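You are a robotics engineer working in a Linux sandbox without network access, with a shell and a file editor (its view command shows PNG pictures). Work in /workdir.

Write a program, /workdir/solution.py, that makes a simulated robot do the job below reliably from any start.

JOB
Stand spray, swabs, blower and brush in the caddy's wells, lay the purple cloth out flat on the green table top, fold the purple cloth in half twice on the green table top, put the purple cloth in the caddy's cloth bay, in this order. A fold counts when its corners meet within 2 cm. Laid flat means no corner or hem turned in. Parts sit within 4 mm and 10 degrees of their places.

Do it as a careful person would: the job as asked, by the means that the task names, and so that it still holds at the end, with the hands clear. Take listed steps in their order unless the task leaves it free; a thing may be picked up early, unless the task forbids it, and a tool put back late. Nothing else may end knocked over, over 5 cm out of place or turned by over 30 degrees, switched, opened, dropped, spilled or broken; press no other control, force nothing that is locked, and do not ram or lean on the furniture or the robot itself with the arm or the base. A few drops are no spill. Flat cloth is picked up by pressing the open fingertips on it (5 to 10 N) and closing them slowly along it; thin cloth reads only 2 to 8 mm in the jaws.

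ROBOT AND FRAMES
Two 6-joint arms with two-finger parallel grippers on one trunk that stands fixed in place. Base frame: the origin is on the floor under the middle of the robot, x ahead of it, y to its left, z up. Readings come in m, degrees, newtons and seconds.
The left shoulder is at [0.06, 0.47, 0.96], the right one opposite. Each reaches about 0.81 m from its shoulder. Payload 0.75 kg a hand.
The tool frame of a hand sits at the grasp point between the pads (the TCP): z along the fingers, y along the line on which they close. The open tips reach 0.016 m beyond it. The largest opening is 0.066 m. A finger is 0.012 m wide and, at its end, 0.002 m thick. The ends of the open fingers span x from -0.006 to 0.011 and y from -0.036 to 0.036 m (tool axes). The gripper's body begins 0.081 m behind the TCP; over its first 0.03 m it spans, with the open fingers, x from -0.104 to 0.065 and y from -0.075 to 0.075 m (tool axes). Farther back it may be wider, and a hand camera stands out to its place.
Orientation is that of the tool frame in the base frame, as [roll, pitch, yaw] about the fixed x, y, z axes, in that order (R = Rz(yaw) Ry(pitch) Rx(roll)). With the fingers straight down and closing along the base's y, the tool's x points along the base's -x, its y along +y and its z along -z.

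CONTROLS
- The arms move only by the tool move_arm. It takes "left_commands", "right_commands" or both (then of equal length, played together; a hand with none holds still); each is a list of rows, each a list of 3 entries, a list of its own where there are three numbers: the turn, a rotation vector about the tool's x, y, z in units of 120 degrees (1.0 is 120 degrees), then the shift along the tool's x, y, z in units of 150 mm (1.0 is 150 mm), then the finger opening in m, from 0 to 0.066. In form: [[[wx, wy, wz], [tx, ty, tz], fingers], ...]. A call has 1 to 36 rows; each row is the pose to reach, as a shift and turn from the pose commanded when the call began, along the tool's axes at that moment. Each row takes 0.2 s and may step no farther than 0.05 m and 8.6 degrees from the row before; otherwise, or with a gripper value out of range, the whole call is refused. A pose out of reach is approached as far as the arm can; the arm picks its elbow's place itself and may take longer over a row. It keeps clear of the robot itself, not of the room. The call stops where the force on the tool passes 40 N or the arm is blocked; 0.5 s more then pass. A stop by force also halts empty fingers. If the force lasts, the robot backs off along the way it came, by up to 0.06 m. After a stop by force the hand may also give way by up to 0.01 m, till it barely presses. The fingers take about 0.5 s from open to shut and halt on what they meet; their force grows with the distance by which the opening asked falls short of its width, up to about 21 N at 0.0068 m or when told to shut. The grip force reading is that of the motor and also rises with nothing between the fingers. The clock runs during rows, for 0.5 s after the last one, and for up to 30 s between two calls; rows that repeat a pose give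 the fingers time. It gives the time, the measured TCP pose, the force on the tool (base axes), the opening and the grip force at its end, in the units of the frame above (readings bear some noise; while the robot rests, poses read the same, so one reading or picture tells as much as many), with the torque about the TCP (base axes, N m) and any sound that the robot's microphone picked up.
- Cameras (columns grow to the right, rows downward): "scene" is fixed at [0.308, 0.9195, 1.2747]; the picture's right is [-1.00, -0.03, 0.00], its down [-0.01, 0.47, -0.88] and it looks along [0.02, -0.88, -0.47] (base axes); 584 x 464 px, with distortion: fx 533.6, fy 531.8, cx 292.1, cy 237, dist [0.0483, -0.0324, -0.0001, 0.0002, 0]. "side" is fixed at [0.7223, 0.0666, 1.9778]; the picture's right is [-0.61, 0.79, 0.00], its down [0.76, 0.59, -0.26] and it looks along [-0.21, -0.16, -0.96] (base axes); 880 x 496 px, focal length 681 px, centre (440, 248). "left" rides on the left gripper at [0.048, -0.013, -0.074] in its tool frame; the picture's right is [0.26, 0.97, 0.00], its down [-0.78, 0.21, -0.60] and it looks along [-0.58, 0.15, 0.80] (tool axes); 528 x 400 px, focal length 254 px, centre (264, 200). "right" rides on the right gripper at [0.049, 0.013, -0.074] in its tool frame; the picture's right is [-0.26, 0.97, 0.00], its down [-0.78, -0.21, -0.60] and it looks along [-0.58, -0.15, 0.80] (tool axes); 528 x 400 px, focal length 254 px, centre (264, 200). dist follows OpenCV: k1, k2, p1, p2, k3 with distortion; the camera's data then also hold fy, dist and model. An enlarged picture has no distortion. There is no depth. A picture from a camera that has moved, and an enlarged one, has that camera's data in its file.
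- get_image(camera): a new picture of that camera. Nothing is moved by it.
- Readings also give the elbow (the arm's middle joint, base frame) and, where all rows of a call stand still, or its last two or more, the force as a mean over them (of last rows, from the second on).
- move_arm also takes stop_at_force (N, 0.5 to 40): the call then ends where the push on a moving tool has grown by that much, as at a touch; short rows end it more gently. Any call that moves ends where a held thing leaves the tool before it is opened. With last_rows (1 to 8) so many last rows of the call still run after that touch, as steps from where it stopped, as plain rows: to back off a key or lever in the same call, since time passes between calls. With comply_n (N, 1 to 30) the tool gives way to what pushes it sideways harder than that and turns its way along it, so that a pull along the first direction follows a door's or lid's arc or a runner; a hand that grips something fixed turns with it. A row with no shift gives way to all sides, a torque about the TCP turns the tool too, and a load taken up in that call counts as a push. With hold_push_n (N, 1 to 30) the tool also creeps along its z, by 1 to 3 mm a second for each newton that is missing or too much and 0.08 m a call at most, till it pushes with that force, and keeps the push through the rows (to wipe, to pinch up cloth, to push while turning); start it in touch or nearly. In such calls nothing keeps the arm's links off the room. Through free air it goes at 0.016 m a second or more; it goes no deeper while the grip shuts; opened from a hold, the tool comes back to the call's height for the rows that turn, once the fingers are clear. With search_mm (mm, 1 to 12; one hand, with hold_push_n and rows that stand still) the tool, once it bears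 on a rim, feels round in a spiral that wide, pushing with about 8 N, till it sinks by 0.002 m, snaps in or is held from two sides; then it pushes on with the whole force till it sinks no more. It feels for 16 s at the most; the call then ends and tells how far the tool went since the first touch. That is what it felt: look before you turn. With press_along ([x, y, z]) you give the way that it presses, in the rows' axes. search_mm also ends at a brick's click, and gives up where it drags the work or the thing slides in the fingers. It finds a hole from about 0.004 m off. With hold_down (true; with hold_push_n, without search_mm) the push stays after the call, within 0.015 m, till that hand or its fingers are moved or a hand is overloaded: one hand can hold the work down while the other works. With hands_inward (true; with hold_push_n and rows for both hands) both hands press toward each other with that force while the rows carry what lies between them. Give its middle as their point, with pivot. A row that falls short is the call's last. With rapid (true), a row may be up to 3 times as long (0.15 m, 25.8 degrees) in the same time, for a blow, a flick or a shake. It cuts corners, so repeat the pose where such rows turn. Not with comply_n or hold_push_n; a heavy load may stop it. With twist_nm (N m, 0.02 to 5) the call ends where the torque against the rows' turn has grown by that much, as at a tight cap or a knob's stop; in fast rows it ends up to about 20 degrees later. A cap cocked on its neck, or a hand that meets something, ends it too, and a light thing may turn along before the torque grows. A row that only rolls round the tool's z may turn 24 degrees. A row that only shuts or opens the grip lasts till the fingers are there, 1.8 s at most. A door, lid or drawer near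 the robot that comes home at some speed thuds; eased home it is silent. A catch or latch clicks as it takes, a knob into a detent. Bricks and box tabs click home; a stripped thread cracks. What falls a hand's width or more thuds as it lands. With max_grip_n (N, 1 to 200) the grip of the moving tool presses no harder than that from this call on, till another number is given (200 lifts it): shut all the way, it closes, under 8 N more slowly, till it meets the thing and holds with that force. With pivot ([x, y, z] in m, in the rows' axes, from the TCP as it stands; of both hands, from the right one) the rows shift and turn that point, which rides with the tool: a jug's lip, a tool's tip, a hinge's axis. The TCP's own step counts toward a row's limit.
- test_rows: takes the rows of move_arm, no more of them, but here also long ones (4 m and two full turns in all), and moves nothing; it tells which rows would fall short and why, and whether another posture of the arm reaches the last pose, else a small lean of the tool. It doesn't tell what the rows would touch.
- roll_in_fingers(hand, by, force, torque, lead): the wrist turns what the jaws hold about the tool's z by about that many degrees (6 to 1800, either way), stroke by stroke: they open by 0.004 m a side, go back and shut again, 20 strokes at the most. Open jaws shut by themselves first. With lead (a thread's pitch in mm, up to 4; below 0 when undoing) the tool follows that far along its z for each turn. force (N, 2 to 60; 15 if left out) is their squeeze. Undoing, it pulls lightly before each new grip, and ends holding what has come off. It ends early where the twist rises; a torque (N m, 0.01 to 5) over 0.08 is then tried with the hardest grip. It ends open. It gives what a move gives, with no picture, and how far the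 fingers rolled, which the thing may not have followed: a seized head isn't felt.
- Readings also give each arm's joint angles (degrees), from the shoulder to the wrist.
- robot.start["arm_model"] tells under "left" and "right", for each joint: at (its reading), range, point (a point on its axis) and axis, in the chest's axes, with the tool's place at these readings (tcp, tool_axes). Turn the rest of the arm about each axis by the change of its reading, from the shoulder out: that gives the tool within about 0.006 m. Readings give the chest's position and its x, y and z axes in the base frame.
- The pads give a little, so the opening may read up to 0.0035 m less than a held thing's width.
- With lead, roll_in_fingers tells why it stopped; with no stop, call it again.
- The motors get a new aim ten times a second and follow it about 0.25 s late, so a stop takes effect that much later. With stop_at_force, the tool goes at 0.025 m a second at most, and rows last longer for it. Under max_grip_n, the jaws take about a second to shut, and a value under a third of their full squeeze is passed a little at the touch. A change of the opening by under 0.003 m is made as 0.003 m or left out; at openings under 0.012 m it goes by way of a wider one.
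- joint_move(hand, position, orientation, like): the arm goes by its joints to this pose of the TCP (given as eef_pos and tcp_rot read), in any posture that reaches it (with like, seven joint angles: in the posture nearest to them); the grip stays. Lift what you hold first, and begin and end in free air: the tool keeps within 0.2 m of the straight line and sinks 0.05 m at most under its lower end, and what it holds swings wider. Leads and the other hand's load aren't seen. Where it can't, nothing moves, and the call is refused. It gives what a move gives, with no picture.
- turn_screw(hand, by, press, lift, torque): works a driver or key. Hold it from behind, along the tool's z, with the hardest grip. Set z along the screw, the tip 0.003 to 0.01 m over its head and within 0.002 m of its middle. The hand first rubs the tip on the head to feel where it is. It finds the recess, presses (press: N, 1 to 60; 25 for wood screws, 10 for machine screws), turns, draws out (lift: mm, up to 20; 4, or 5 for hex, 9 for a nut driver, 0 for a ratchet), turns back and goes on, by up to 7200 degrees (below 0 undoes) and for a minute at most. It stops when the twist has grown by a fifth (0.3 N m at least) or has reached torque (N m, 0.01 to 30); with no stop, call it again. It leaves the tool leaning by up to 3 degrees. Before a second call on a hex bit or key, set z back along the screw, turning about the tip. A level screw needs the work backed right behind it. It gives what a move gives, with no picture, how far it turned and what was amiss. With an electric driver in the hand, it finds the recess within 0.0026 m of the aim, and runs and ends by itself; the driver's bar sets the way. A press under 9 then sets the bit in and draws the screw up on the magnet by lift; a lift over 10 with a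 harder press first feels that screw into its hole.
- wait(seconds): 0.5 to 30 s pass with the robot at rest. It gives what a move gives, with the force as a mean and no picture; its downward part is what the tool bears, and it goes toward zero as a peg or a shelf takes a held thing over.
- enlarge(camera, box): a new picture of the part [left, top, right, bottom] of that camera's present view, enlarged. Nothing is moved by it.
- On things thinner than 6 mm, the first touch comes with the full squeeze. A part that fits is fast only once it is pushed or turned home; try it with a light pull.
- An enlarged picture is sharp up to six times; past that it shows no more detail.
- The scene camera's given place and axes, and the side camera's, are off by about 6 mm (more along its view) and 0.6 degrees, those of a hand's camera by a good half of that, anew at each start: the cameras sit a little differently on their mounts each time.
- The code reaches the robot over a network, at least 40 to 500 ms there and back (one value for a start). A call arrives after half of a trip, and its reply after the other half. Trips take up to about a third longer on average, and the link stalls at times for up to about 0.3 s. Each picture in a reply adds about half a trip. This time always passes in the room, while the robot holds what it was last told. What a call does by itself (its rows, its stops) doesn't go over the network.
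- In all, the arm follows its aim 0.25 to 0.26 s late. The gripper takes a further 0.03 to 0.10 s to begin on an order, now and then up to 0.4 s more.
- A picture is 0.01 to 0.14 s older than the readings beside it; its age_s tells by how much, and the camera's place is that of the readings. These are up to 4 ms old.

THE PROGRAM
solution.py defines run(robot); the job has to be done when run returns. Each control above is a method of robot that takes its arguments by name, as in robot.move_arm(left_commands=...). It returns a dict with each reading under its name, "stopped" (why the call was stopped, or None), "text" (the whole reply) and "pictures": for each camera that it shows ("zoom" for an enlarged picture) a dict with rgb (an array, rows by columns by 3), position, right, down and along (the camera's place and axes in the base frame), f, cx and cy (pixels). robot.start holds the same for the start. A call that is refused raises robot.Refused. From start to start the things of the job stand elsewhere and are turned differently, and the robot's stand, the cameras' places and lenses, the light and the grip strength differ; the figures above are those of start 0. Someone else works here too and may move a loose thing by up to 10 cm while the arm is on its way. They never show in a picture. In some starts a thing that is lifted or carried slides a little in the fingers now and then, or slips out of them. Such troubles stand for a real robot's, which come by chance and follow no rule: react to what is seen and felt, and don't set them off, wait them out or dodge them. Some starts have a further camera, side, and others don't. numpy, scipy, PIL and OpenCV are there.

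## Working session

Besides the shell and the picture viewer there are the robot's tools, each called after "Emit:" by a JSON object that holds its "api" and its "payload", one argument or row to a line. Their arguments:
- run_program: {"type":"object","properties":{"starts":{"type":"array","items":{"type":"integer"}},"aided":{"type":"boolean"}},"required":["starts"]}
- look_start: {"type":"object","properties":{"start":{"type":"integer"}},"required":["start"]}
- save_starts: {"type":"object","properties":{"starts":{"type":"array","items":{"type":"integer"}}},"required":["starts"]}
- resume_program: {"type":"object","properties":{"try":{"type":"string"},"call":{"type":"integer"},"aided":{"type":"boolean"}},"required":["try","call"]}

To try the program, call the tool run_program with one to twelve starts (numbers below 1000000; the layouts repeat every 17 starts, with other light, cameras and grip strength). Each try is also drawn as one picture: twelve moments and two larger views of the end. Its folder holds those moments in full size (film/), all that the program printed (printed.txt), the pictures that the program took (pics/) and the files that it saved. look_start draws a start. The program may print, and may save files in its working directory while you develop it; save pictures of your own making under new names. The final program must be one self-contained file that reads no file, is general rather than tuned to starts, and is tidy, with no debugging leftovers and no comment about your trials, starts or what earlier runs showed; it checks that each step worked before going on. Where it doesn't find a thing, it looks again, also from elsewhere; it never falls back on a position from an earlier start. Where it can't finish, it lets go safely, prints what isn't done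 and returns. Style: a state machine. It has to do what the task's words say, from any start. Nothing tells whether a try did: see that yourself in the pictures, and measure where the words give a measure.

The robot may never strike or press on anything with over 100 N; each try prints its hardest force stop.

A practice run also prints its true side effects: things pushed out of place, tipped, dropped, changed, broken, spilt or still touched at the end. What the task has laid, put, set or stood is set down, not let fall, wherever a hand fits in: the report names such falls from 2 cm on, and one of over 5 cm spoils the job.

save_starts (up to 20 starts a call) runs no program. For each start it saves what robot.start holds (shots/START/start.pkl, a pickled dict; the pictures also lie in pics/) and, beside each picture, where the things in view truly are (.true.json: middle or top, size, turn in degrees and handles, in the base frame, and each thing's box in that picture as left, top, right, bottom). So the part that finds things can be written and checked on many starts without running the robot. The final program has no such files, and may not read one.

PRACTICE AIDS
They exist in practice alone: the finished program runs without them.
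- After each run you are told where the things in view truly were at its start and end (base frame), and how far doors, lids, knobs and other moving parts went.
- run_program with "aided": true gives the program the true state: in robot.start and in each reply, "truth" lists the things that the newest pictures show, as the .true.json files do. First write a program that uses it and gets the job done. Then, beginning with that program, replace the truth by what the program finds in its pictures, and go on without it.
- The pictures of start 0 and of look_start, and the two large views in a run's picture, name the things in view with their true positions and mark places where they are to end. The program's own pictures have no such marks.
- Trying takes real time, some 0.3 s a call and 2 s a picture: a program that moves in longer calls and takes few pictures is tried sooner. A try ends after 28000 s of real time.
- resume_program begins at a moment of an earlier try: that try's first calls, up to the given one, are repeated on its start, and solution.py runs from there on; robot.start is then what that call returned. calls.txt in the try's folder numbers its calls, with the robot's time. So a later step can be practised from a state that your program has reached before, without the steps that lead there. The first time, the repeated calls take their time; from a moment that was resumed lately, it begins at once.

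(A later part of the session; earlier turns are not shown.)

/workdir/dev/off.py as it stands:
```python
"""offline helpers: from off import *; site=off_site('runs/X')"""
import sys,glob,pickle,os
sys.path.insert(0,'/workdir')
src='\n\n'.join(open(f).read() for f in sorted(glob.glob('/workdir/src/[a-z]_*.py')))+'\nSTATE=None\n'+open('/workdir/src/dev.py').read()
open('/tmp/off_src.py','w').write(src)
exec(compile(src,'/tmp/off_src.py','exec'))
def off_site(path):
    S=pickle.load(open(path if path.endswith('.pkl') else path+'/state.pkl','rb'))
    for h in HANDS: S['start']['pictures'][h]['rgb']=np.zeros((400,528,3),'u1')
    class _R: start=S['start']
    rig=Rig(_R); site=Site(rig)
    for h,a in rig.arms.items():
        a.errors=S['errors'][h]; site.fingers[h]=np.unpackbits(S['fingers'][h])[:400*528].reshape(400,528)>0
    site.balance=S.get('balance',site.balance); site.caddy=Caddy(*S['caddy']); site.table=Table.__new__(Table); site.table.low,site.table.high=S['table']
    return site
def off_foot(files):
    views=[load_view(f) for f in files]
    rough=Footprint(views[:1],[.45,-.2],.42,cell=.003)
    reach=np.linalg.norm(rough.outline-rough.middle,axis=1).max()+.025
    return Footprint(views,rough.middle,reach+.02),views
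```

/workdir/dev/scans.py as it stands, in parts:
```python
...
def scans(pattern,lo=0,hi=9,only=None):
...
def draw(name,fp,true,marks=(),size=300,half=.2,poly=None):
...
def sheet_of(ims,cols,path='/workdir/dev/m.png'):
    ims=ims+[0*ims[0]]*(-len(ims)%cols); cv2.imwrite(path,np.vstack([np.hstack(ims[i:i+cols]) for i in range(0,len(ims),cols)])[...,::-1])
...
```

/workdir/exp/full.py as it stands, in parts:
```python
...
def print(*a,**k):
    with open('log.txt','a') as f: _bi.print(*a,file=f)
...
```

```bash
cd /workdir && cat src/a_core.py && cat src/c_survey.py
```

```text
import collections
import copy
import functools
import itertools
import re

import cv2
import numpy as np
from scipy import ndimage
from scipy.optimize import least_squares, minimize
from scipy.spatial.transform import Rotation

UP = np.array([0.0, 0.0, 1.0])
FINGERS_DOWN = np.diag([-1.0, 1.0, -1.0])
OPEN = 0.066
TIP = np.array([0.003, 0.0, 0.016])     # midway between the fingertips, tool frame
HANDS = ("left", "right")


class Trouble(Exception):
    """A step did not work."""


class GiveUp(Exception):
    """The job cannot be finished."""


# ------------------------------------------------------------------ geometry

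def unit(v):
    v = np.asarray(v, float)
    return v / max(np.linalg.norm(v), 1e-12)


def norm(v):
    return float(np.linalg.norm(v))


def at(xy, z):
    return np.array([xy[0], xy[1], z], float)


def heading(v):
    return float(np.degrees(np.arctan2(v[1], v[0])))


def direction(degrees):
    return np.array([np.cos(np.radians(degrees)), np.sin(np.radians(degrees))])


def wrap(degrees, period=360.0):
    return (degrees + period / 2) % period - period / 2


def turn(rotvec):
    return cv2.Rodrigues(np.asarray(rotvec, float).reshape(3))[0]


def rotvec_of(matrix):
    return Rotation.from_matrix(matrix).as_rotvec()


def swing(a, b):
    """The least turn that takes direction a to direction b."""
    return turn(unit(np.cross(a, b)) * np.arccos(np.clip(unit(a) @ unit(b), -1, 1)))


def spin(degrees):
    return turn(UP * np.radians(degrees))


def hand_axes(yaw, lean=0.0, toward=None):
    """Fingers down, the camera facing `yaw`; then the fingers lean by `lean` toward a heading."""
    way = direction(yaw if toward is None else toward)
    return turn(np.radians(lean) * np.array([way[1], -way[0], 0.0])) @ spin(yaw) @ FINGERS_DOWN


def lean_and_yaw(axes):
    """Splits a hand's orientation into its lean (a level rotation vector) and its yaw."""
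    lean = unit(np.cross(-UP, axes[:, 2])) * np.arccos(np.clip(-axes[2, 2], -1, 1))
    return lean, heading((turn(-lean) @ axes @ FINGERS_DOWN)[:, 0])


def steeper(axes, most):
    """The axes, leaning by no more than so many degrees."""
    lean, yaw = lean_and_yaw(axes)
    return turn(unit(lean) * min(norm(lean), np.radians(most))) @ hand_axes(yaw)


class Pose:
    def __init__(self, p, R):
        self.p, self.R = np.array(p, float), np.array(R, float)

    def __matmul__(self, other):
        return Pose(self.p + self.R @ other.p, self.R @ other.R)

    def inverse(self):
        return Pose(-self.R.T @ self.p, self.R.T)

    def point(self, local):
        return self.p + np.asarray(local) @ self.R.T

    def local(self, point):
        return (np.asarray(point) - self.p) @ self.R

    def shifted(self, by):
        return Pose(self.p + by, self.R)

    @property
    def tip(self):
        return self.point(TIP)


def tip_pose(tip, axes):
    return Pose(np.asarray(tip) - axes @ TIP, axes)


class View:
    """A picture with the pose of the camera that took it."""

    def __init__(self, picture):
        self.rgb = np.asarray(picture["rgb"])
        u, _, v = np.linalg.svd(np.array([picture[k] for k in ("right", "down", "along")], float).T)
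        self.pose = Pose(picture["position"], u @ v)
        self.f = float(picture["f"])
        self.centre = np.array([picture["cx"], picture["cy"]]) - 0.5
        self.hidden = np.zeros(self.rgb.shape[:2], bool)
        self.paints = None

    def placed(self, pose):
        other = copy.copy(self)
        other.pose = pose
        return other

    def nudged(self, x):
        return self.placed(Pose(self.pose.p + x[:3], turn(x[3:6]) @ self.pose.R))

    def project(self, points):
        d = self.pose.local(points)
        return self.centre + self.f * d[..., :2] / np.maximum(d[..., 2:], 1e-3)

    def rays(self, pixels):
        d = (np.asarray(pixels, float) - self.centre) / self.f
        return np.concatenate([d, np.ones(d.shape[:-1] + (1,))], -1) @ self.pose.R.T

    def on_plane(self, pixels, z):
        d = self.rays(pixels)
        return self.pose.p + d * (z - self.pose.p[2]) / np.minimum(d[..., 2:], -1e-3)

    def sample(self, image, points, outside=0.0):
        q = np.clip(self.project(points), -1e4, 1e4).astype(np.float32)
        return cv2.remap(np.asarray(image, np.float32), q[..., 0], q[..., 1], cv2.INTER_LINEAR,
                         borderValue=outside)


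def shares(rgb, blur=0.8):
    """The red, green and blue share of every pixel, and its brightness."""
    f = cv2.GaussianBlur(rgb.astype(np.float32), (0, 0), blur)
    total = f.sum(2) + 9
    return (f[..., 0] + 3) / total, (f[..., 1] + 3) / total, (f[..., 2] + 3) / total, f.max(2)


def is_green(rgb):
    r, g, b, _ = shares(rgb)
    return (g - r > 0.035) & (g - b > 0.015)


def is_yellow(rgb):
    r, g, b, _ = shares(rgb)
    return (r - b > 0.16) & (g > 0.6 * r) & (r > g) & (g - b > 0.1)


class Probes:
    """Short lines in a picture, across the points of a model's outline."""

    def __init__(self, view, points, tangents, inward, reach):
        self.q = view.project(points)
        self.t = view.project(points + 1e-4 * tangents) - self.q
        self.t /= np.maximum(np.linalg.norm(self.t, axis=1, keepdims=True), 1e-9)
        n = np.c_[-self.t[:, 1], self.t[:, 0]]
        self.normals = n * np.sign(((view.project(points + 1e-4 * inward) - self.q) * n).sum(1))[:, None]
        self.s = np.arange(-reach - 2, reach + 2.01, 0.5)
        self.free = self.read(np.float32(view.hidden), 0, 1).max(1) == 0

    def read(self, image, aside=0, outside=0, way=cv2.INTER_LINEAR):
        where = (self.q + aside * self.t)[:, None] + self.s[:, None] * self.normals[:, None]
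        where = np.clip(where, -1e4, 1e4).astype(np.float32)
        return cv2.remap(image, where[..., 0], where[..., 1], way, borderValue=outside)

    def slope(self, image):
        """How the image rises inward along each line, per pixel."""
        profile = sum(self.read(image, aside) for aside in (-1, 0, 1)) / 3
        return 2 * ndimage.gaussian_filter1d(profile, 1.4, axis=1, order=1)

    def edges(self, strength, least, weight=1.0):
        """Which lines have a peak of strength, and the pixels of these peaks."""
        k, i = np.arange(len(self.q)), np.clip(3 + (strength * weight)[:, 3:-3].argmax(1), 4, len(self.s) - 5)
        a, b, c = strength[k, i - 1], strength[k, i], strength[k, i + 1]
        offset = self.s[i] + 0.5 * np.clip(0.5 * (a - c) / np.minimum(a - 2 * b + c, -1e-6), -1, 1)
        return self.free & (b > least) & (b >= a) & (b >= c), self.q + offset[:, None] * self.normals


# ------------------------------------------------------------------ the arms

class Arm:
    """Kinematics of one arm, with the errors of its joints and of its camera's mount."""

    LENGTH, HAND = 0.601, 0.2
    # one sigma of: six joint offsets, the give of four joints under weight, camera shift and turn
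    SPREAD = np.r_[[0.025] * 6, 0.003, 0.005, 0.012, 0.012, [0.004] * 3, [0.006] * 3]

    def __init__(self, name, start):
        model = start["arm_model"][name]
        self.name = name
        self.moving = [i for i, (low, high) in enumerate(model["range"]) if high > low]
        chest = Pose(start["chest position"], np.eye(3))
        self.axes = np.array([unit(model["axis"][i]) for i in self.moving])
        self.points = chest.point([model["point"][i] for i in self.moving])
        self.rest = np.radians(model["at"])[self.moving]
        self.limits = np.radians(model["range"])[self.moving]
        u, _, v = np.linalg.svd(np.array(model["tool_axes"]).T)
        self.tool = Pose(chest.point(model["tcp"]), u @ v)
        self.shoulder = self.points[1]
        self.errors = np.zeros(len(self.SPREAD))
        self.note(start)
        self.aim = self.read
        self.pressed = False    # after pressing, the command lies some way beyond the aim
        self.opening = OPEN
        self.mount = self.read.inverse() @ View(start["pictures"][name]).pose

    def note(self, reply):
        self.q = np.radians(reply[self.name + "_joint angles"])[self.moving]
        self.read = Pose(reply[self.name + "_eef_pos"],
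                         Rotation.from_euler("xyz", reply[self.name + "_tcp_rot"], degrees=True).as_matrix())
        self.width = reply[self.name + "_gripper_width"]
        self.squeeze = reply[self.name + "_finger_force"]
        self.force = np.array(reply[self.name + "_ft_force"])

    def chain(self, q):
        """The joints' axes and points and the tool's pose at these angles."""
        R, t, axes, points = np.eye(3), np.zeros(3), [], []
        for axis, point, angle in zip(self.axes, self.points, q - self.rest):
            axes.append(R @ axis)
            points.append(R @ point + t)
            step = turn(axis * angle)
            t, R = t + R @ (point - step @ point), R @ step
        return np.array(axes), np.array(points), Pose(t, R) @ self.tool

    def weight_torques(self, q):
        axes, points, tool = self.chain(q)
        masses = [(0.8, (points[1] + points[2]) / 2, 1), (0.7, (points[2] + points[4]) / 2, 2),
                  (0.8, tool.point([0, 0, -0.12]), 4)]
        return np.array([sum(-9.81 * m * ((c[1] - p[1]) * a[0] - (c[0] - p[0]) * a[1])
                             for m, c, last in masses if j <= last)
                         for j, (a, p) in enumerate(zip(axes, points)) if 1 <= j <= 4])

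    def joint_errors(self, q, errors):
        return errors[:6] + np.r_[0, errors[6:10] * self.weight_torques(q), 0]

    def correction(self, q, errors=None):
        """The motion that takes the tool from where it is read to where it is."""
        errors = self.errors if errors is None else errors
        return self.chain(q + self.joint_errors(q, errors))[2] @ self.chain(q)[2].inverse()

    def camera(self, q, read_camera, errors=None):
        errors = self.errors if errors is None else errors
        return self.correction(q, errors) @ read_camera @ Pose(errors[10:13], turn(errors[13:16]))

    @property
    def pose(self):
        return self.correction(self.q) @ self.read

    def bearing(self, point):
        return heading(np.asarray(point)[:2] - self.shoulder[:2])

    def solve(self, pose, seed=None):
        """The joint readings at which the tool truly has this pose, or None."""
        if seed is None:
            q = self.rest.copy()
            q[0] += np.radians(wrap(self.bearing(pose.p) - self.bearing(self.tool.p))) * self.axes[0, 2]
            yaw = wrap(lean_and_yaw(pose.R)[1] - self.bearing(pose.p))
            q[5] = np.radians(yaw) * np.sign(self.axes[5, 2])
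        else:
            q = seed + self.joint_errors(seed, self.errors)
        for _ in range(40):
            axes, points, tool = self.chain(q)
            miss = np.r_[pose.p - tool.p, 0.2 * rotvec_of(pose.R @ tool.R.T)]
            if norm(miss) < 2e-5:
                return q - self.joint_errors(q, self.errors)
            jacobian = np.c_[np.cross(axes, tool.p - points), 0.2 * axes].T
            step = np.linalg.solve(jacobian.T @ jacobian + 2e-5 * np.eye(6), jacobian.T @ miss)
            q = q + step * min(1.0, 0.4 / norm(step))
        return None

    def spans(self, pose):
        return norm(pose.point([0, 0, -self.HAND]) - self.shoulder) <= self.LENGTH

    def reaches(self, pose, margin):
        q = self.solve(pose) if self.spans(pose) else None
        slack = np.radians(margin)
        return q is not None and bool(np.all((q > self.limits[:, 0] + slack) & (q < self.limits[:, 1] - slack)))

    def between(self, a, b, share):
        """The pose part of the way from a to b; the wrist never turns through its stops."""
        (lean_a, yaw_a), (lean_b, yaw_b) = lean_and_yaw(a.R), lean_and_yaw(b.R)
        yaw_a = self.bearing(a.p) + wrap(yaw_a - self.bearing(a.p))
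        yaw_b = self.bearing(b.p) + wrap(yaw_b - self.bearing(b.p))
        R = turn(lean_a + share * (lean_b - lean_a)) @ spin(yaw_a + share * (yaw_b - yaw_a)) @ FINGERS_DOWN
        return self.drawn_in(tip_pose(a.tip + share * (b.tip - a.tip), R))

    def drawn_in(self, pose):
        """The pose, or the nearest one at the same height that the arm is long enough for."""
        wrist = pose.point([0, 0, -self.HAND]) - self.shoulder
        spare = np.sqrt(max(self.LENGTH ** 2 - wrist[2] ** 2, 0.01)) - norm(wrist[:2])
        return pose.shifted(at(min(spare, 0) * unit(wrist[:2]), 0))

    def steps_needed(self, a, b, step, degrees):
        marks = [self.between(a, b, s).R for s in np.linspace(0, 1, 5)]
        angle = 4 * max(np.degrees(norm(rotvec_of(m.T @ n))) for m, n in zip(marks, marks[1:]))
        return int(np.ceil(max(norm(b.p - a.p) / step, angle / degrees, 1e-6)))


class Rig:
    """Moves the hands and takes pictures, in true coordinates."""

    def __init__(self, robot):
        self.robot, self.start = robot, robot.start
        self.arms = {name: Arm(name, robot.start) for name in HANDS}
        self.reply = robot.start

    def note(self, reply):
        self.reply = reply
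        for arm in self.arms.values():
            arm.note(reply)
        return reply

    def send(self, rows, **options):
        """One call. rows: for each hand a list of (pose as read, finger opening). Returns why it stopped, if it did."""
        commands = {}
        for name, line in rows.items():
            aim = self.arms[name].aim
            commands[name + "_commands"] = [
                [(np.degrees(rotvec_of(aim.R.T @ pose.R)) / 120).tolist(), (aim.local(pose.p) / 0.15).tolist(),
                 float(np.clip(opening, 0, OPEN))] for pose, opening in line]
        try:
            reply = self.note(self.robot.move_arm(**commands, **options))
        except self.robot.Refused as refusal:
            raise Trouble(f"a move was refused ({refusal})")
        stopped = reply["stopped"]
        for name, line in rows.items():
            arm = self.arms[name]
            arm.aim, arm.opening = line[-1]
            arm.pressed |= "hold_push_n" in options
            if not stopped and not arm.pressed and norm(arm.read.p - arm.aim.p) > 0.045:
                stopped = f"the {name} hand fell short"
                DEV.show("   !! short", arm.read.p, arm.aim.p, reply["text"][:300])  # DEV
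        for name in rows if stopped else ():
            self.arms[name].aim = self.arms[name].read
        return stopped

    def follow(self, paths, step=0.04, openings=None, rest=0, **options):
        """Takes the hands through their waypoints together. Returns why it stopped, if it did."""
        pace = 3 if options.get("rapid") else 1
        here = {name: self.aimed(name) for name in paths}
        seeds = {name: self.arms[name].q for name in paths}
        marks = [{name: self.arms[name].aim for name in paths}]
        for leg in zip(*paths.values()):
            goals = dict(zip(paths, leg))
            count = max(self.arms[n].steps_needed(here[n], goals[n], step, 7.5 * pace) for n in paths)
            for i in range(1, count + 1):
                for name in paths:
                    arm = self.arms[name]
                    seeds[name] = arm.solve(arm.between(here[name], goals[name], i / count), seeds[name])
                    if seeds[name] is None or abs(seeds[name][5]) > arm.limits[5, 1]:
                        raise Trouble(f"the {name} hand's way leads out of its reach")
                poses = {name: self.arms[name].chain(seeds[name])[2] for name in paths}
                marks += self.short_steps(marks[-1], poses, pace)
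            here = goals
        marks = marks[1:] + marks[-1:] * rest
        for first in range(0, len(marks), 36):
            stopped = self.send({name: [(mark[name], (openings or {}).get(name, self.arms[name].opening))
                                        for mark in marks[first:first + 36]] for name in paths}, **options)
            if stopped:
                return stopped
        for arm in map(self.arms.get, paths):
            if arm.pressed:
                arm.aim, arm.pressed = arm.read, False
        return None

    @staticmethod
    def short_steps(a, b, pace):
        """Rows from the poses a to the poses b, none longer than a row may be."""
        turns = {name: rotvec_of(b[name].R @ a[name].R.T) for name in a}
        count = 1 + int(max(max(norm(b[n].p - a[n].p) / 0.049, norm(turns[n]) / 0.148) for n in a) / pace)
        return [{name: Pose(a[name].p + share * (b[name].p - a[name].p), turn(share * turns[name]) @ a[name].R)
                 for name in a} for share in np.arange(1, count + 1) / count]

    def aimed(self, name):
        arm = self.arms[name]
        return arm.correction(arm.q) @ arm.aim

    def go(self, name, *poses, opening=None, **options):
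        return self.follow({name: poses}, openings=None if opening is None else {name: opening}, **options)

    def settle(self, name, pose, within=0.002, tries=3):
        """Corrects the hand until it rests at the pose."""
        arm = self.arms[name]
        for _ in range(tries):
            if norm(arm.pose.tip - pose.tip) < within and norm(rotvec_of(arm.pose.R.T @ pose.R)) < 0.012:
                break
            arm.aim = arm.read
            self.go(name, pose)

    def set_fingers(self, openings, rows=1, **options):
        """Moves only the fingers, evenly over so many rows."""
        lines = {}
        for name, opening in openings.items():
            arm = self.arms[name]
            lines[name] = [(arm.aim, w) for w in np.linspace(arm.opening, opening, rows + 1)[1:]]
        return self.send(lines, **options)

    def look(self, camera, box=None):
        if box is None:
            view = View(self.robot.get_image(camera=camera)["pictures"][camera])
        else:
            view = View(self.robot.enlarge(camera=camera, box=[int(v) for v in box])["pictures"]["zoom"])
        if camera in self.arms:
            arm = self.arms[camera]
            view.arm, view.q, view.read, view.width = arm, arm.q, view.pose, arm.width
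            view.pose = arm.camera(arm.q, view.read)
            view.hand = view.pose @ (arm.mount @ Pose(arm.errors[10:13], turn(arm.errors[13:16]))).inverse()
        return view
# ------------------------------------------------------------------ getting to know the place

# points on the outside of a gripper, tool frame
HAND_BODY = np.array([[x, y, z] for x, y, z in
                      [(0.065, 0.0, -0.075), (0.03, 0.075, -0.081), (0.03, -0.075, -0.081), (-0.04, 0.075, -0.081),
                       (-0.04, -0.075, -0.081), (-0.104, 0.03, -0.081), (-0.104, -0.03, -0.081),
                       (-0.14, 0.03, -0.14), (-0.14, -0.03, -0.14), (-0.11, 0.0, -0.2), (0.04, 0.0, -0.14),
                       (0.04, 0.0, -0.2)]])


@functools.lru_cache(64)
def hand_skin(opening):
    """Points all over the fingers and the lower side of a gripper, tool frame."""
    back = np.linspace(0, 0.097, 9)
    fingers = [np.c_[x, side * y, 0.016 - back] for side in (-1, 1)
               for x in (-0.006 - 0.15 * back, 0.011 + 0.15 * back)
               for y in (opening / 2 + 0 * back, opening / 2 + 0.003 + 0.36 * back)]
    rail = [(x, y, -0.081) for x in np.linspace(-0.04, 0.03, 5) for y in np.linspace(-0.075, 0.075, 11)]
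    bracket = [(x, y, -0.081) for x in np.linspace(-0.104, -0.055, 4) for y in np.linspace(-0.03, 0.03, 5)]
    camera = [(x, y, -0.068) for x in (0.04, 0.055, 0.068) for y in np.linspace(-0.036, 0.036, 5)]
    return np.concatenate(fingers + [rail, bracket, camera, HAND_BODY])


class Site:
    """What is known of the place, and the free moves within it."""

    SAFE_Z = TABLE_Z + 0.19
    STAND_X, STAND_Z = 0.18, 0.833      # the front and the top of the plate that the arms stand on

    def __init__(self, rig):
        self.rig, self.arms = rig, rig.arms
        self.caddy = self.table = None
        self.plain = {hand: View(rig.start["pictures"][hand]) for hand in HANDS}
        self.fingers = {}
        self.views = []
        self.things = {}
        self.balance = {hand: np.ones(3, np.float32) for hand in HANDS}

    def look(self, hand, around=None):
        """A picture from the hand, enlarged to the given points if there are any."""
        arm = self.arms[hand]
        box = None
        if around is not None:
            pixels = self.plain[hand].placed(arm.camera(arm.q, arm.read @ arm.mount)).project(around)
            size = np.array(self.plain[hand].rgb.shape[1::-1])
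            half = np.clip((np.ptp(pixels, axis=0) / size).max(), 0.2, 1.0) * size / 2
            middle = np.clip((pixels.min(0) + pixels.max(0)) / 2, half, size - half)
            box = np.r_[middle - half, middle + half]
        view = self.rig.look(hand, box)
        view.balance = self.balance[hand]
        if hand in self.fingers:
            fingers = np.uint8(self.fingers[hand])
            if view.width < OPEN - 0.003:
                cv2.fillConvexPoly(fingers, cv2.convexHull(cv2.findNonZero(fingers)), 1)
            scale = view.f / self.plain[hand].f
            shift = view.centre - scale * self.plain[hand].centre
            view.hidden = cv2.warpAffine(fingers, np.c_[scale * np.eye(2), shift],
                                         view.rgb.shape[1::-1], flags=cv2.INTER_NEAREST) > 0
        return view

    def clear_of_walls(self, pose, gap=0.015):
        body = pose.point(HAND_BODY)
        if self.table is None:
            return body[:, 0].max() < self.caddy.pose.p[0] + 0.22
        return body[:, 0].max() < self.table.high[0] - gap and body[:, 1].min() > self.table.low[1] + gap

    def clear_of_stand(self, pose, opening, gap=0.01):
        body = pose.point(hand_skin(opening))
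        return bool(np.all((body[:, 0] > self.STAND_X + gap) | (body[:, 2] > self.STAND_Z + gap)))

    def allows(self, hand, *poses, opening=OPEN, margin=3.0):
        return all(self.clear_of_walls(pose) and self.clear_of_stand(pose, opening)
                   and self.arms[hand].reaches(pose, margin) for pose in poses)

    def room(self, points, but=None):
        """How far the points keep from the caddy and from the things."""
        local = self.caddy.pose.local(points)
        tray = np.linalg.norm(np.maximum(abs(local) - [*Caddy.HALF, Caddy.INSERT_Z], 0), axis=1).min()
        return min([tray] + [thing.gap(points) for name, thing in self.things.items() if name != but])

    def move(self, hand, *poses, **options):
        stopped = self.rig.go(hand, *poses, **options)
        if stopped:
            raise Trouble(f"the {hand} hand was stopped on its way ({stopped})")
        arm = self.arms[hand]
        if norm(arm.read.p - arm.aim.p) > 0.035:
            arm.aim = arm.read
            raise Trouble(f"the {hand} hand did not get where it was sent")

    def travel(self, hand, pose, opening=None, height=SAFE_Z, step=0.045):
        """Goes to the pose, by way of a safe height."""
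        arm, here = self.arms[hand], self.rig.aimed(hand)
        way = []
        if norm(here.tip[:2] - pose.tip[:2]) > 0.03:
            for end in (here, pose):
                if end.tip[2] < height - 0.01:
                    way.append(arm.drawn_in(end.shifted(UP * (height - end.tip[2]))))
        self.move(hand, *way, pose, opening=opening, step=step)

    def park(self, hand):
        tip = [0.33, 0.44 * np.sign(self.arms[hand].shoulder[1]), TABLE_Z + 0.3]
        if norm(self.arms[hand].pose.tip - tip) > 0.03:
            self.travel(hand, tip_pose(tip, hand_axes(0)), opening=OPEN)

    def use(self, hand):
        """Gets the other hand out of this one's way."""
        self.park("left" if hand == "right" else "right")

    def viewpoint(self, hand, target, yaw, lean, distance):
        """A pose from which the hand's camera shows the target beyond the fingertips."""
        axes = hand_axes(yaw, lean)
        line = unit([-0.3, 0.0, 1.0])
        return Pose(target - axes @ (self.arms[hand].mount.p + distance * line), axes)

    def survey(self):
        """Finds caddy and table, and learns from the caddy how far off the arms' readings are."""
        self.caddy = self.find_caddy()
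        sightings, corners = [], {}
        for hand in HANDS:
            self.use(hand)
            views = []
            for pose in self.caddy_viewpoints(hand):
                self.travel(hand, pose)
                views.append(self.look(hand))
            fingers = finger_pixels(views)
            self.fingers[hand] = ndimage.binary_dilation(fingers, iterations=3)
            corners[hand] = (views[0], finger_corners(self.arms[hand], views[0], fingers))
            green = np.median(np.concatenate([view.rgb[is_green(view.rgb)] for view in views]), axis=0)
            self.balance[hand] = np.float32(TABLE_TINT / green)
            for view in views:
                view.hidden, view.balance = self.fingers[hand], self.balance[hand]
            if hand == "left":
                self.caddy = Caddy.search(views) or self.caddy
            fits = [fit for fit in (self.caddy.align(v, Caddy.WELLS) for v in views) if fit]
            if len(fits) < 4:
                raise Trouble(f"the {hand} camera did not see the caddy well")
            sightings += fits
            self.views += views
        self.caddy = calibrate(self.arms, self.caddy, sightings, corners)
        self.refresh_views()
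        fits = [fit for fit in (self.caddy.align(v, Caddy.WELLS, rough=False) for v in self.views) if fit]
        self.caddy = calibrate(self.arms, self.caddy, fits, corners)
        self.refresh_views()
        DEV.show("calib", len(sightings), len(fits), self.caddy.place)  # DEV
        DEV.show("calib miss", np.array([np.median(abs(m(v.placed(v.arm.camera(v.q, v.read)), self.caddy))) for v, m in fits]))  # DEV
        for tip, yaw in (([0.3, -0.25, 0.36], 10), ([0.3, -0.38, 0.36], -40)):
            self.travel("right", tip_pose(np.add(tip, UP * TABLE_Z), hand_axes(yaw)))
            self.views.append(self.look("right"))
        self.table = Table(self.views, self.caddy)
        [DEV.view("survey", v) for v in self.views]  # DEV
        DEV.show("table", self.table.low, self.table.high)  # DEV

    def refresh_views(self):
        for view in self.views:
            view.pose = view.arm.camera(view.q, view.read)

    def find_caddy(self):
        caddy = Caddy.search(list(self.plain.values()))
        if caddy is None:
            for hand in HANDS:
                self.park(hand)
            height, width = self.rig.start["pictures"]["scene"]["rgb"].shape[:2]
            caddy = Caddy.search([self.rig.look("scene", (0, 0, width, height))])
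        if caddy is None:
            raise Trouble("the caddy was not found")
        return caddy

    def caddy_viewpoints(self, hand):
        """Poses from which the hand sees the caddy, as different from each other as they can be."""
        arm, poses = self.arms[hand], []
        target = self.caddy.pose.p
        for swing in range(-80, 81, 20):
            for lean in (-15, 0, 15, 30, 45):
                for distance in (0.29, 0.35, 0.42, 0.5):
                    pose = self.viewpoint(hand, target, arm.bearing(target) + swing, lean, distance)
                    if (pose.tip[2] > self.SAFE_Z - 0.02 and pose.p[0] > 0.27 and abs(pose.p[1]) < 0.4
                            and pose.p[1] * np.sign(arm.shoulder[1]) > -0.12 and self.allows(hand, pose)):
                        poses.append(pose)
        if len(poses) < 5:
            raise Trouble(f"the {hand} hand cannot get a view of the caddy")
        angles = np.array([arm.solve(pose) for pose in poses]) * [2, 2, 2, 1.5, 1.5, 0.7]
        chosen = [int(np.argmax(np.linalg.norm(angles - angles.mean(0), axis=1)))]
        while len(chosen) < min(8, len(poses)):
            chosen.append(int(np.linalg.norm(angles[:, None] - angles[chosen], axis=2).min(1).argmax()))
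        return [poses[i] for i in sorted(chosen)]
```

```bash
cd /workdir && ls runs | tail -50 | tr '\n' ' '; python3 dev/scans.py 'runs/051_*' '[0]'; cat dev/cl.sh; cat dev/t_spread.py; cat src/dev.py
```

```text
049_start11 049_start12 049_start14 049_start2 049_start3 049_start4 049_start6 049_start7 049_start8 049_start9 050_start14 050_start3 051_start0 051_start1 051_start11 051_start12 051_start14 051_start2 051_start3 051_start4 051_start6 051_start7 051_start8 051_start9 052_start3 052_start9 053_start11 054_start11 055_start11 056_start11 057_start11 058_start11 059_start11 060_start11 061_start11 062_start11 063_start11 064_start11 065_start11 066_start11 067_start11 068_start11 069_start11 070_start11 071_start11 072_start11 073_start11 074_start11 075_start11 076_start11 #!/bin/bash
# cloth part of a log, condensed
sed -n '/^inspect/,$p' runs/$1/log.txt | grep -v "^inspect\|  snap\|   pinch .* 0.001[5-9]$" | sed 's/  call / c/; s/ t [0-9.]* real / r/; s/, /,/g' | cut -c1-${2:-190}
import sys; sys.path.insert(0,'/workdir/dev')
from fake import *
import time
def square(site,o,ang=0,S=.303):
    fp=Footprint.__new__(Footprint); c=o+np.array([S/2,-S/2]); half=.25
    fp.cell=.001; fp.origin=c-half; g=np.arange(500)*.001; P=np.stack(np.broadcast_arrays(fp.origin[0]+g[None],fp.origin[1]+g[:,None]),-1)-c
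    fp.mask=(abs(P@direction(ang))<S/2)&(abs(P@direction(ang+90))<S/2); fp.layers=np.float32([fp.mask]*2); fp.seen=np.ones((2,500,500),bool); fp.pictures=[np.ones((500,500,3),'f')*100]*2
    contour=max(cv2.findContours(np.uint8(fp.mask),cv2.RETR_EXTERNAL,cv2.CHAIN_APPROX_NONE)[0],key=len); fp.outline=fp.evenly(fp.origin+contour[:,0]*.001); fp.middle=c; fp.found=True; fp.area=S*S; fp.known=fp.seen[0]
    return fp
def layout(k):
    site=off_site('/workdir/states/%d.pkl'%{14:12,6:12,1:4}.get(k,k))
    d={14:(-.05,0),6:(0,-.05),1:(0,-.05)}.get(k,(0,0))
    site.table.low=site.table.low+d; site.table.high=site.table.high+d; site.caddy=Caddy(*(site.caddy.place+[*d,0]))
    for n in SHAPES: site.things[n]=Thing(n,site.caddy.well(n,Caddy.FLOOR_Z))
    return site
if __name__=='__main__':
  for k in map(int,sys.argv[1:]):
    site=layout(k); fake(site); H=ClothHands(site); S=Spreader(H); H.stretch=lambda:.28
    print('==== layout',k,site.table.low,site.caddy.place); t=time.time()
    try: S.open_out(square(site,np.array([S.edge+.02,S.lane+.011])))
    except Trouble as e: print('TROUBLE',e)
    print('cpu %.1f'%(time.time()-t))
import time as _time, builtins as _bi, traceback as _tb
class TimeUp(BaseException): pass
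import pickle as _pickle, base64 as _b64, zlib as _zlib
np.set_printoptions(precision=4, suppress=True, linewidth=220)
class _Dev:
    def __init__(s): s.calls=0; s.time=0; s.truth={}; s.n=0; s.log=[]; s.t=0
    def attach(s, robot):
        s.robot=robot; s.fixed=None
        for t in robot.start.get('truth',[]): s.truth[t['name']]=t
    def show(s,*a): print(*a, flush=True)
    def snap(s, tag, cam='side', centre=None, half=0.33):
        p=s.fixed.get(cam)
        if p is None: return
        v=View(dict(p,rgb=np.zeros((1,1,3),'u1'))); H,W=p['shape']
        c=np.array(centre if centre is not None else s.centre)
        q=v.project(np.array([c+[a*half*.75,b*half*.75,z] for a in(-1,1) for b in(-1,1) for z in ((0,) if cam=='side' else (0,.3))]))
        lo=np.clip(q.min(0),0,[W,H]); hi=np.clip(q.max(0),0,[W,H])
        r=s.robot.enlarge(camera=cam,box=[int(lo[0]),int(lo[1]),int(hi[0]),int(hi[1])])
        for t in r.get('truth',[]): s.truth[t['name']]=t
        z=View(r['pictures']['zoom']); im=z.rgb
        if cam=='side':
            g=np.linspace(half,-half,440); im=z.sample(im,np.stack(np.broadcast_arrays(c[0]+g[:,None],c[1]+g[None],.745),-1))
        else: im=cv2.resize(im,(556,440))
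        s.save(tag,im)
        t=s.truth.get('purple cloth')
        if t and 'truth' in r: print('  snap',s.n-1,tag,np.array(t['own_corners']).tolist(),t['lies_open'],t['top_z'],{k:v for k,v in t.items() if k not in('name','centre','corners','top_z','own_corners','lies_open','box')})
    def save(s,tag,im):
        cv2.imwrite('d%03d_%s.png'%(s.n,tag),np.clip(im,0,255).astype('u1')[...,::-1] if im.ndim==3 else np.clip(im,0,255).astype('u1')); s.n+=1
    def view(s,tag,v,**extra):
        d=dict(png=cv2.imencode('.png',v.rgb)[1],p=v.pose.p,R=v.pose.R,f=v.f,centre=v.centre,hidden=np.packbits(v.hidden),truth=dict(s.truth),**extra)
        if hasattr(v,'hand'): d.update(hp=v.hand.p,hR=v.hand.R,q=v.q,width=v.width,arm=v.arm.name,rp=v.read.p,rR=v.read.R,balance=getattr(v,'balance',None))
        s.t+=1; s.keep('v%03d_%s'%(s.t,tag),d)
    def keep(s,name,obj):
        open(name+'.pkl','wb').write(_pickle.dumps(obj))
DEV=_Dev()
def dev_state(site):
    st=site.rig.robot.start if not hasattr(site,'start0') else site.start0
    st0={k:v for k,v in st.items() if k not in('pictures','text')}; st0['pictures']={c:dict({k:v for k,v in p.items() if k!='rgb'},shape=p['rgb'].shape[:2] if 'shape' not in p else p['shape'],rgb=np.zeros((1,1,3),'u1')) for c,p in st['pictures'].items()}
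    return dict(start=st0,errors={h:a.errors for h,a in site.arms.items()},caddy=site.caddy.place,table=(site.table.low,site.table.high),fingers={h:np.packbits(m) for h,m in site.fingers.items()},balance=site.balance)
def dev_site(robot):
    """A surveyed Site: from the embedded state when resuming, else by surveying."""
    DEV.attach(robot)
    if STATE is None or robot.start.get('time_s',1)==0:
        DEV.fixed={c:dict({k:v for k,v in p.items() if k!='rgb'},shape=p['rgb'].shape[:2]) for c,p in robot.start['pictures'].items()}
        site=Site(Rig(robot)); site.survey(); DEV.keep('state',dev_state(site))
    else:
        here=np.array(robot.get_image(camera='scene')['pictures']['scene']['position']); now=robot.start
        S=min(_pickle.loads(_zlib.decompress(_b64.b64decode(STATE))),key=lambda S:norm(S['start']['pictures']['scene']['position']-here))
        for h in HANDS: S['start']['pictures'][h]['rgb']=np.zeros((400,528,3),'u1')
        class _R: start=S['start']
        rig=Rig(_R); rig.robot=robot
        if 'left_eef_pos' not in now: now=robot.wait(seconds=.5)
        rig.note(now); site=Site(rig); site.start0=S['start']; DEV.fixed=S['start']['pictures']
        for h,a in rig.arms.items():
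            a.errors=S['errors'][h]; a.aim=a.read; a.opening=OPEN if a.width>.06 else (0.0 if now[h+'_finger_force']>3 or a.width<.008 else a.width)
            site.fingers[h]=np.unpackbits(S['fingers'][h])[:400*528].reshape(400,528)>0
        site.balance=S.get('balance',site.balance); site.caddy=Caddy(*S['caddy']); site.table=Table.__new__(Table); site.table.low,site.table.high=S['table']; DEV.keep('state',S)
    DEV.centre=np.array([(site.table.low[0]+site.table.high[0])/2-.03,site.caddy.pose.p[1]-.44,.74])
    return site
def load_view(path):
    d=_pickle.load(open(path,'rb')); v=View.__new__(View); v.rgb=cv2.imdecode(d['png'],1); v.pose=Pose(d['p'],d['R']); v.f=d['f']; v.centre=d['centre']
    H,W=v.rgb.shape[:2]; v.hidden=np.unpackbits(d['hidden'])[:H*W].reshape(H,W)>0; v.d=d
    v.balance=d.get('balance'); v.balance=np.ones(3,'f') if v.balance is None else v.balance; v.paints=None
    if 'hp' in d: v.hand=Pose(d['hp'],d['hR']); v.q=d['q']; v.width=d['width']; v.read=Pose(d['rp'],d['rR'])
    return v
def dev_foot(tag,fp,site=None,marks=(),size=440):
    im=np.clip(np.where(fp.seen[0][...,None],fp.pictures[0],np.where(fp.seen[-1][...,None],fp.pictures[-1],fp.pictures[len(fp.pictures)//2]))*1.25,0,255).astype('u1').copy()
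    px=lambda p:tuple(np.round((np.asarray(p)[:2]-fp.origin)/fp.cell).astype(int))
    if fp.found:
        for p,b in list(zip(fp.outline,fp.blur))[::2]: cv2.circle(im,px(p),1,(255,255,255) if b<.003 else (255,128,0) if b<.006 else (255,0,0),-1)
    if site is not None and 'purple cloth' in DEV.truth:
        for p in DEV.mine(site,DEV.truth['purple cloth']['own_corners']): cv2.circle(im,px(p),5,(255,255,0),1)
    for a,b in marks: cv2.arrowedLine(im,px(a),px(b),(0,255,255),2,tipLength=.1)
    im=np.ascontiguousarray(im.transpose(1,0,2)[::-1,::-1]); n=im.shape[0]
    for c in (fp.corners if fp.found else []):
        q=n-1-np.array(px(c.tip))[::-1]; cv2.putText(im,'%d'%(c.quality*100),tuple(int(t) for t in q-[6,4]),0,.5,(255,40,40),2 if c.quality>.2 else 1)
    DEV.save(tag,cv2.resize(im,(size,size),interpolation=cv2.INTER_AREA))
def _mine(site,p):
    if 'yellow cleaning caddy' in DEV.truth: c=DEV.truth['yellow cleaning caddy']['centre']
    else: c=np.round((site.caddy.place[:2]-[0,.04])/.05)*.05+[0,.04]
    return site.caddy.pose.point(np.array(p)-[c[0],c[1],.74])
DEV.mine=_mine; DEV.foot=dev_foot
TN={'spray':'blue spray bottle','swabs':'white swab pot','blower':'red dust blower','brush':'dusting brush'}
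class Spy:
    def __init__(s,r): s.r=r; s.start=r.start; s.Refused=r.Refused; s.n=0
    def __getattr__(s,n):
        f=getattr(s.r,n)
        def g(**k):
            if _time.time()>getattr(DEV,'deadline',1e18): raise TimeUp()
            o=f(**k); s.n+=1; DEV.calls=s.n
            if isinstance(o,dict):
                for t in o.get('truth',[]) or []: DEV.truth[t['name']]=t
                DEV.time=o.get('time_s',getattr(DEV,'time',0))
                snd=[l for l in o.get('text','').splitlines() if 'sound' in l or 'heard' in l]
                if o.get('stopped') or snd: print('   !!',n,str(o.get('stopped'))[:110],snd)
            return o
        return g
def _things(site,names):
    o=[]
    for n in names:
        t=DEV.truth.get(TN[n]); th=site.things[n]
        o.append('%s %.2f %s'%(n,th.fit,((th.along(th.shape.height/2)-DEV.mine(site,t['centre']))*1e3).round().astype(int) if t else th.foot.round(3)))
    print('   notice',' | '.join(o))
def _offset(n):
    t=DEV.truth.get(TN[n]); c=DEV.truth.get('yellow cleaning caddy')
    if not t or not c: return ''
    w=Caddy(*c['centre'][:2],np.radians(c['yaw']+90)).well(n)
    return 'true %s %s'%(((np.array(t['centre'])-[0,0,SHAPES[n].height/2]-w)*1e3).round().astype(int),t['tilt'])
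DEV.things=_things; DEV.offset=_offset

def _scanned(site,fp,views,tag='scan'):
    for v in views: DEV.view(tag,v,caddy=site.caddy.place,table=(site.table.low,site.table.high))
    t=DEV.truth.get('purple cloth'); DEV.foot(tag,fp,site)
    if not fp.found: print('   scan: nothing'); return
    print('   %s d%03d area %.2f'%(tag,DEV.n-1,fp.area/CLOTH_SIDE**2),'' if fp.whole else 'PART',*([] if not t else ['open',t['lies_open'],(DEV.mine(site,t['own_corners'])*1e3-[0,0,740]).round().astype(int).tolist()]))
def _which(site,c):
    t=DEV.truth.get('purple cloth')
    if not t: return 'q%.2f'%c.quality
    d=np.linalg.norm(DEV.mine(site,t['own_corners'])[:,:2]-c.tip,axis=1); return '#%d+%d q%.2f'%(d.argmin(),d.min()*1e3,c.quality)
DEV.scanned=_scanned; DEV.which=_which

def _sheet(site,s):
    t=DEV.truth.get('purple cloth'); r=lambda a:(np.array(a)*1e3).round().astype(int).tolist()
    if s.fill>.85 and s.sides.min()>.12: print('     sheet',r(s.sides),'fill %.2f'%s.fill,'lacks',r(s.lacks),'raised',r(s.raised),'at',r(s.corners[s.corners.sum(1).argmin()]),*([] if not t else ['pairs',sorted(r([norm(np.subtract(a,b)) for a,b in itertools.combinations(t['own_corners'],2)]))]))
def _way(F,way):
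    if not getattr(DEV,'ways',0): return
    for pair in way: print('     ',*['%s y%4.0f l%3.0f %s%s'%((p.tip*1e3-[0,0,740]).round().astype(int),lean_and_yaw(p.R)[1],np.degrees(norm(lean_and_yaw(p.R)[0])),'' if F.hands.clear(p,0.) else 'HIT',''if F.site.allows(h,p,opening=0.,margin=1.4) else 'FAR') for h,p in zip(HANDS,pair)],'' if F.hands.apart(*pair) else 'CLASH')
DEV.sheet=_sheet; DEV.way=_way
```

View /workdir/dev/m.png

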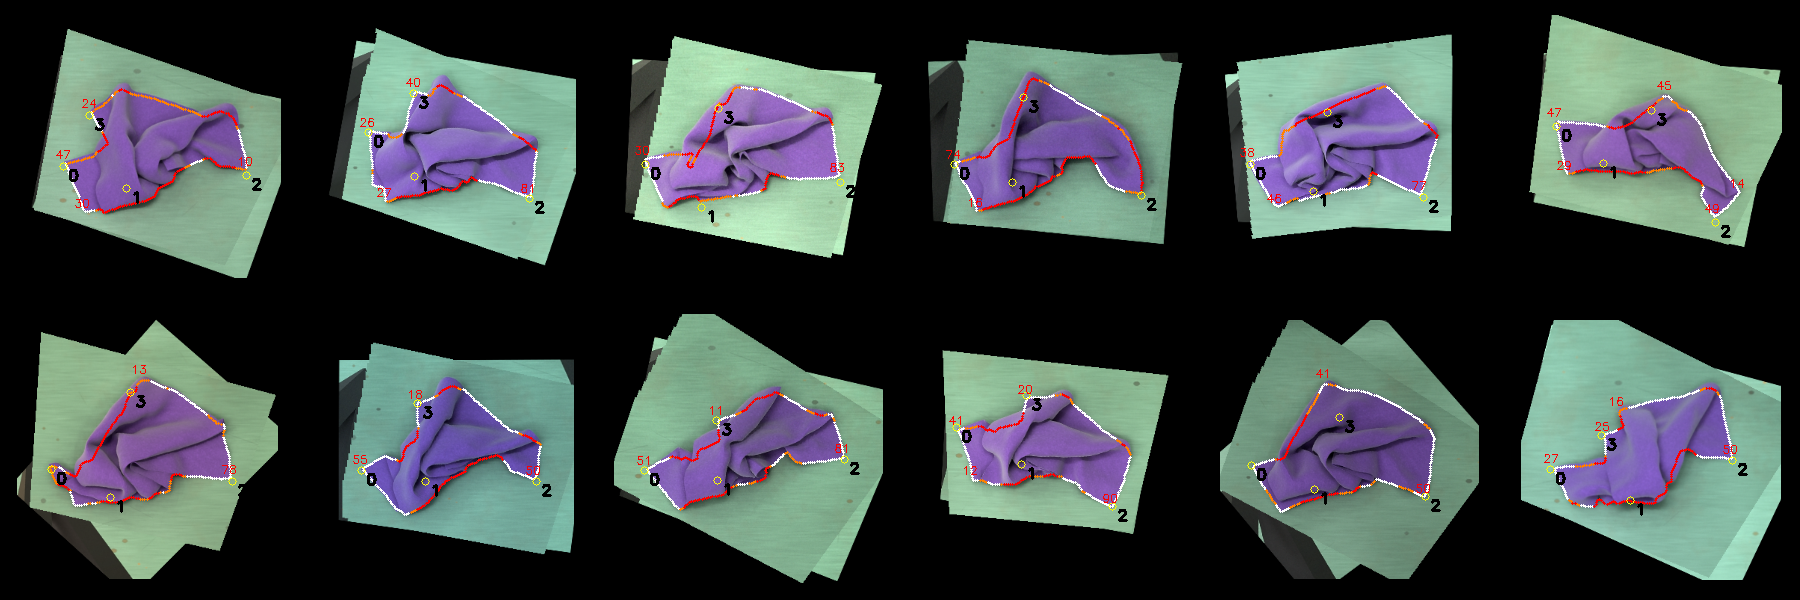

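```bash
cd /workdir && cat > dev/t_all.py <<'E'
import sys; sys.path.insert(0,'/workdir/dev')
from scans import *
import pickle
ims=[draw(n,fp,t,size=200,half=.22) for n,s,fp,t in scans(sys.argv[1],only=range(1,10))]
print(len(ims)); sheet_of(ims,10)
E
python3 dev/t_all.py 'runs/051_*'; for s in 0 1 2 12 14; do echo == $s; dev/cl.sh 051_start$s 150 | grep "pair.*True\|laid\|trouble\|shift\|stretch" | head -24; done
```

```text
101
== 0
   shift [-0.16  0.17]
   pair #1+63 q0.11 #3+3 q0.55 True
   stretch 0.114 0.121
   laid False short 0.132 t 298.6
trouble: the right hand did not get where it was sent
trouble: the left hand was stopped on its way (stopped in row 7 (left hand): the force on the tool passed its limit at 40 N (the readings are from aft
trouble: the left hand was stopped on its way (stopped in row 3 (left hand): the force on the tool passed its limit at 40 N (the readings are from aft
trouble: the left hand was stopped on its way (stopped in row 4 (left hand): the force on the tool passed its limit at 40 N (the readings are from aft
trouble: the left hand was stopped on its way (stopped in row 4 (left hand): the force on the tool passed its limit at 40 N (the readings are from aft
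   pair #1+10 q0.56 #2+26 q0.45 True
   stretch 0.209 0.212
   laid True short 0.132 t 554.8
   pair #0+11 q0.81 #3+27 q0.90 True
   stretch 0.236 0.247
   laid True short 0.132 t 647.2
   shift [-0.03 -0.07]
   pair #1+11 q0.84 #0+34 q0.12 True
   stretch 0.237 0.255
   laid False short 0.132 t 758.8
   shift [-0.01  -0.085]
   pair #2+11 q0.83 #1+10 q0.37 True
   stretch 0.259 0.264
   laid False short 0.132 t 906.8
   shift [-0.02 -0.1 ]
== 1
   shift [-0.23  0.13]
   pair #0+1 q0.80 #2+2 q0.43 True
   stretch 0.242 0.259
   laid False short 0.108 t 380.0
   shift [-0.03 -0.01]
   pair #1+3 q0.36 #2+4 q0.33 True
   stretch 0.289 0.291
   laid True short 0.108 t 499.1
   pair #0+5 q0.89 #3+3 q0.92 True
   stretch 0.289 0.297
   laid True short 0.108 t 590.0
   pair #1+3 q0.90 #2+3 q0.80 True
   stretch 0.292 0.297
   laid True short 0.108 t 679.8
   pair #0+5 q0.75 #3+3 q0.88 True
   stretch 0.292 0.295
   laid True short 0.108 t 774.8
   pair #1+4 q0.83 #0+32 q0.32 True
   stretch 0.262 0.270
   laid False short 0.108 t 862.3
   pair #2+2 q0.84 #1+28 q0.91 True
   stretch 0.256 0.263
== 2
   shift [-0.085  0.125]
   pair #1+55 q0.68 #3+23 q0.29 True
   stretch 0.287 0.293
   laid False short 0.120 t 363.3
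   pair #1+6 q0.56 #2+6 q0.92 True
   stretch 0.291 0.292
   laid True short 0.120 t 450.9
   shift [-0.03  -0.105]
   pair #0+7 q0.85 #3+7 q0.49 True
   stretch 0.299 0.308
   laid True short 0.120 t 566.6
   shift [-0.035  0.   ]
   pair #1+8 q0.49 #2+7 q0.80 True
   stretch 0.299 0.300
   laid True short 0.120 t 688.6
   shift [-0.03  -0.095]
   pair #0+7 q0.78 #3+6 q0.79 True
   stretch 0.300 0.304
   laid True short 0.120 t 795.3
   pair #1+5 q0.72 #2+8 q0.69 True
   stretch 0.295 0.297
   laid True short 0.120 t 888.0
   shift [-0.03  -0.015]
   pair #0+4 q0.44 #1+44 q0.57 True
== 12
   pair #0+2 q0.75 #3+28 q0.03 True
   stretch 0.290 0.301
   laid False short 0.024 t 355.8
   pair #1+4 q0.61 #2+3 q0.93 True
   stretch 0.287 0.302
   laid True short 0.024 t 454.9
   pair #0+4 q0.77 #1+24 q0.16 True
   stretch 0.261 0.266
   laid False short 0.024 t 557.2
   pair #0+2 q0.73 #1+24 q0.83 True
   stretch 0.258 0.261
   laid False short 0.024 t 702.0
   pair #0+2 q0.71 #1+24 q0.87 True
   stretch 0.261 0.267
   laid False short 0.024 t 796.2
   pair #3+5 q0.22 #0+2 q0.53 True
   stretch 0.265 0.279
   laid False short 0.024 t 933.8
== 14
trouble: the right hand was stopped on its way (stopped in row 23 (right hand): the arm was blocked (upper arm on something outside); the commanded po
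trouble: the right hand was stopped on its way (stopped in row 4 (right hand): the arm was blocked (upper arm on something outside); the commanded pos
trouble: the right hand was stopped on its way (stopped in row 4 (right hand): the arm was blocked (upper arm on something outside); the commanded pos
trouble: the right hand was stopped on its way (stopped in row 4 (right hand): the arm was blocked; the commanded pose is now the measured one)
   pair #0+4 q0.33 #2+4 q0.75 True
   stretch 0.217 0.226
   laid True short 0.000 t 291.1
   shift [-0.05  0.01]
   pair #1+5 q0.34 #0+26 q0.33 True
   stretch 0.214 0.226
   laid False short 0.000 t 388.6
   pair #2+6 q0.94 #3+3 q0.70 True
   stretch 0.265 0.275
   laid True short 0.000 t 543.1
   pair #1+27 q0.00 #0+4 q0.74 True
   stretch 0.264 0.275
   laid True short 0.000 t 604.5
   shift [ 0.   -0.04]
   pair #2+18 q0.28 #1+55 q0.09 True
   stretch 0.182 0.184
   laid False short 0.000 t 707.1
   pair #3+12 q0.15 #2+28 q0.61 True
   stretch 0.260 0.269
   laid False short 0.000 t 783.8
```

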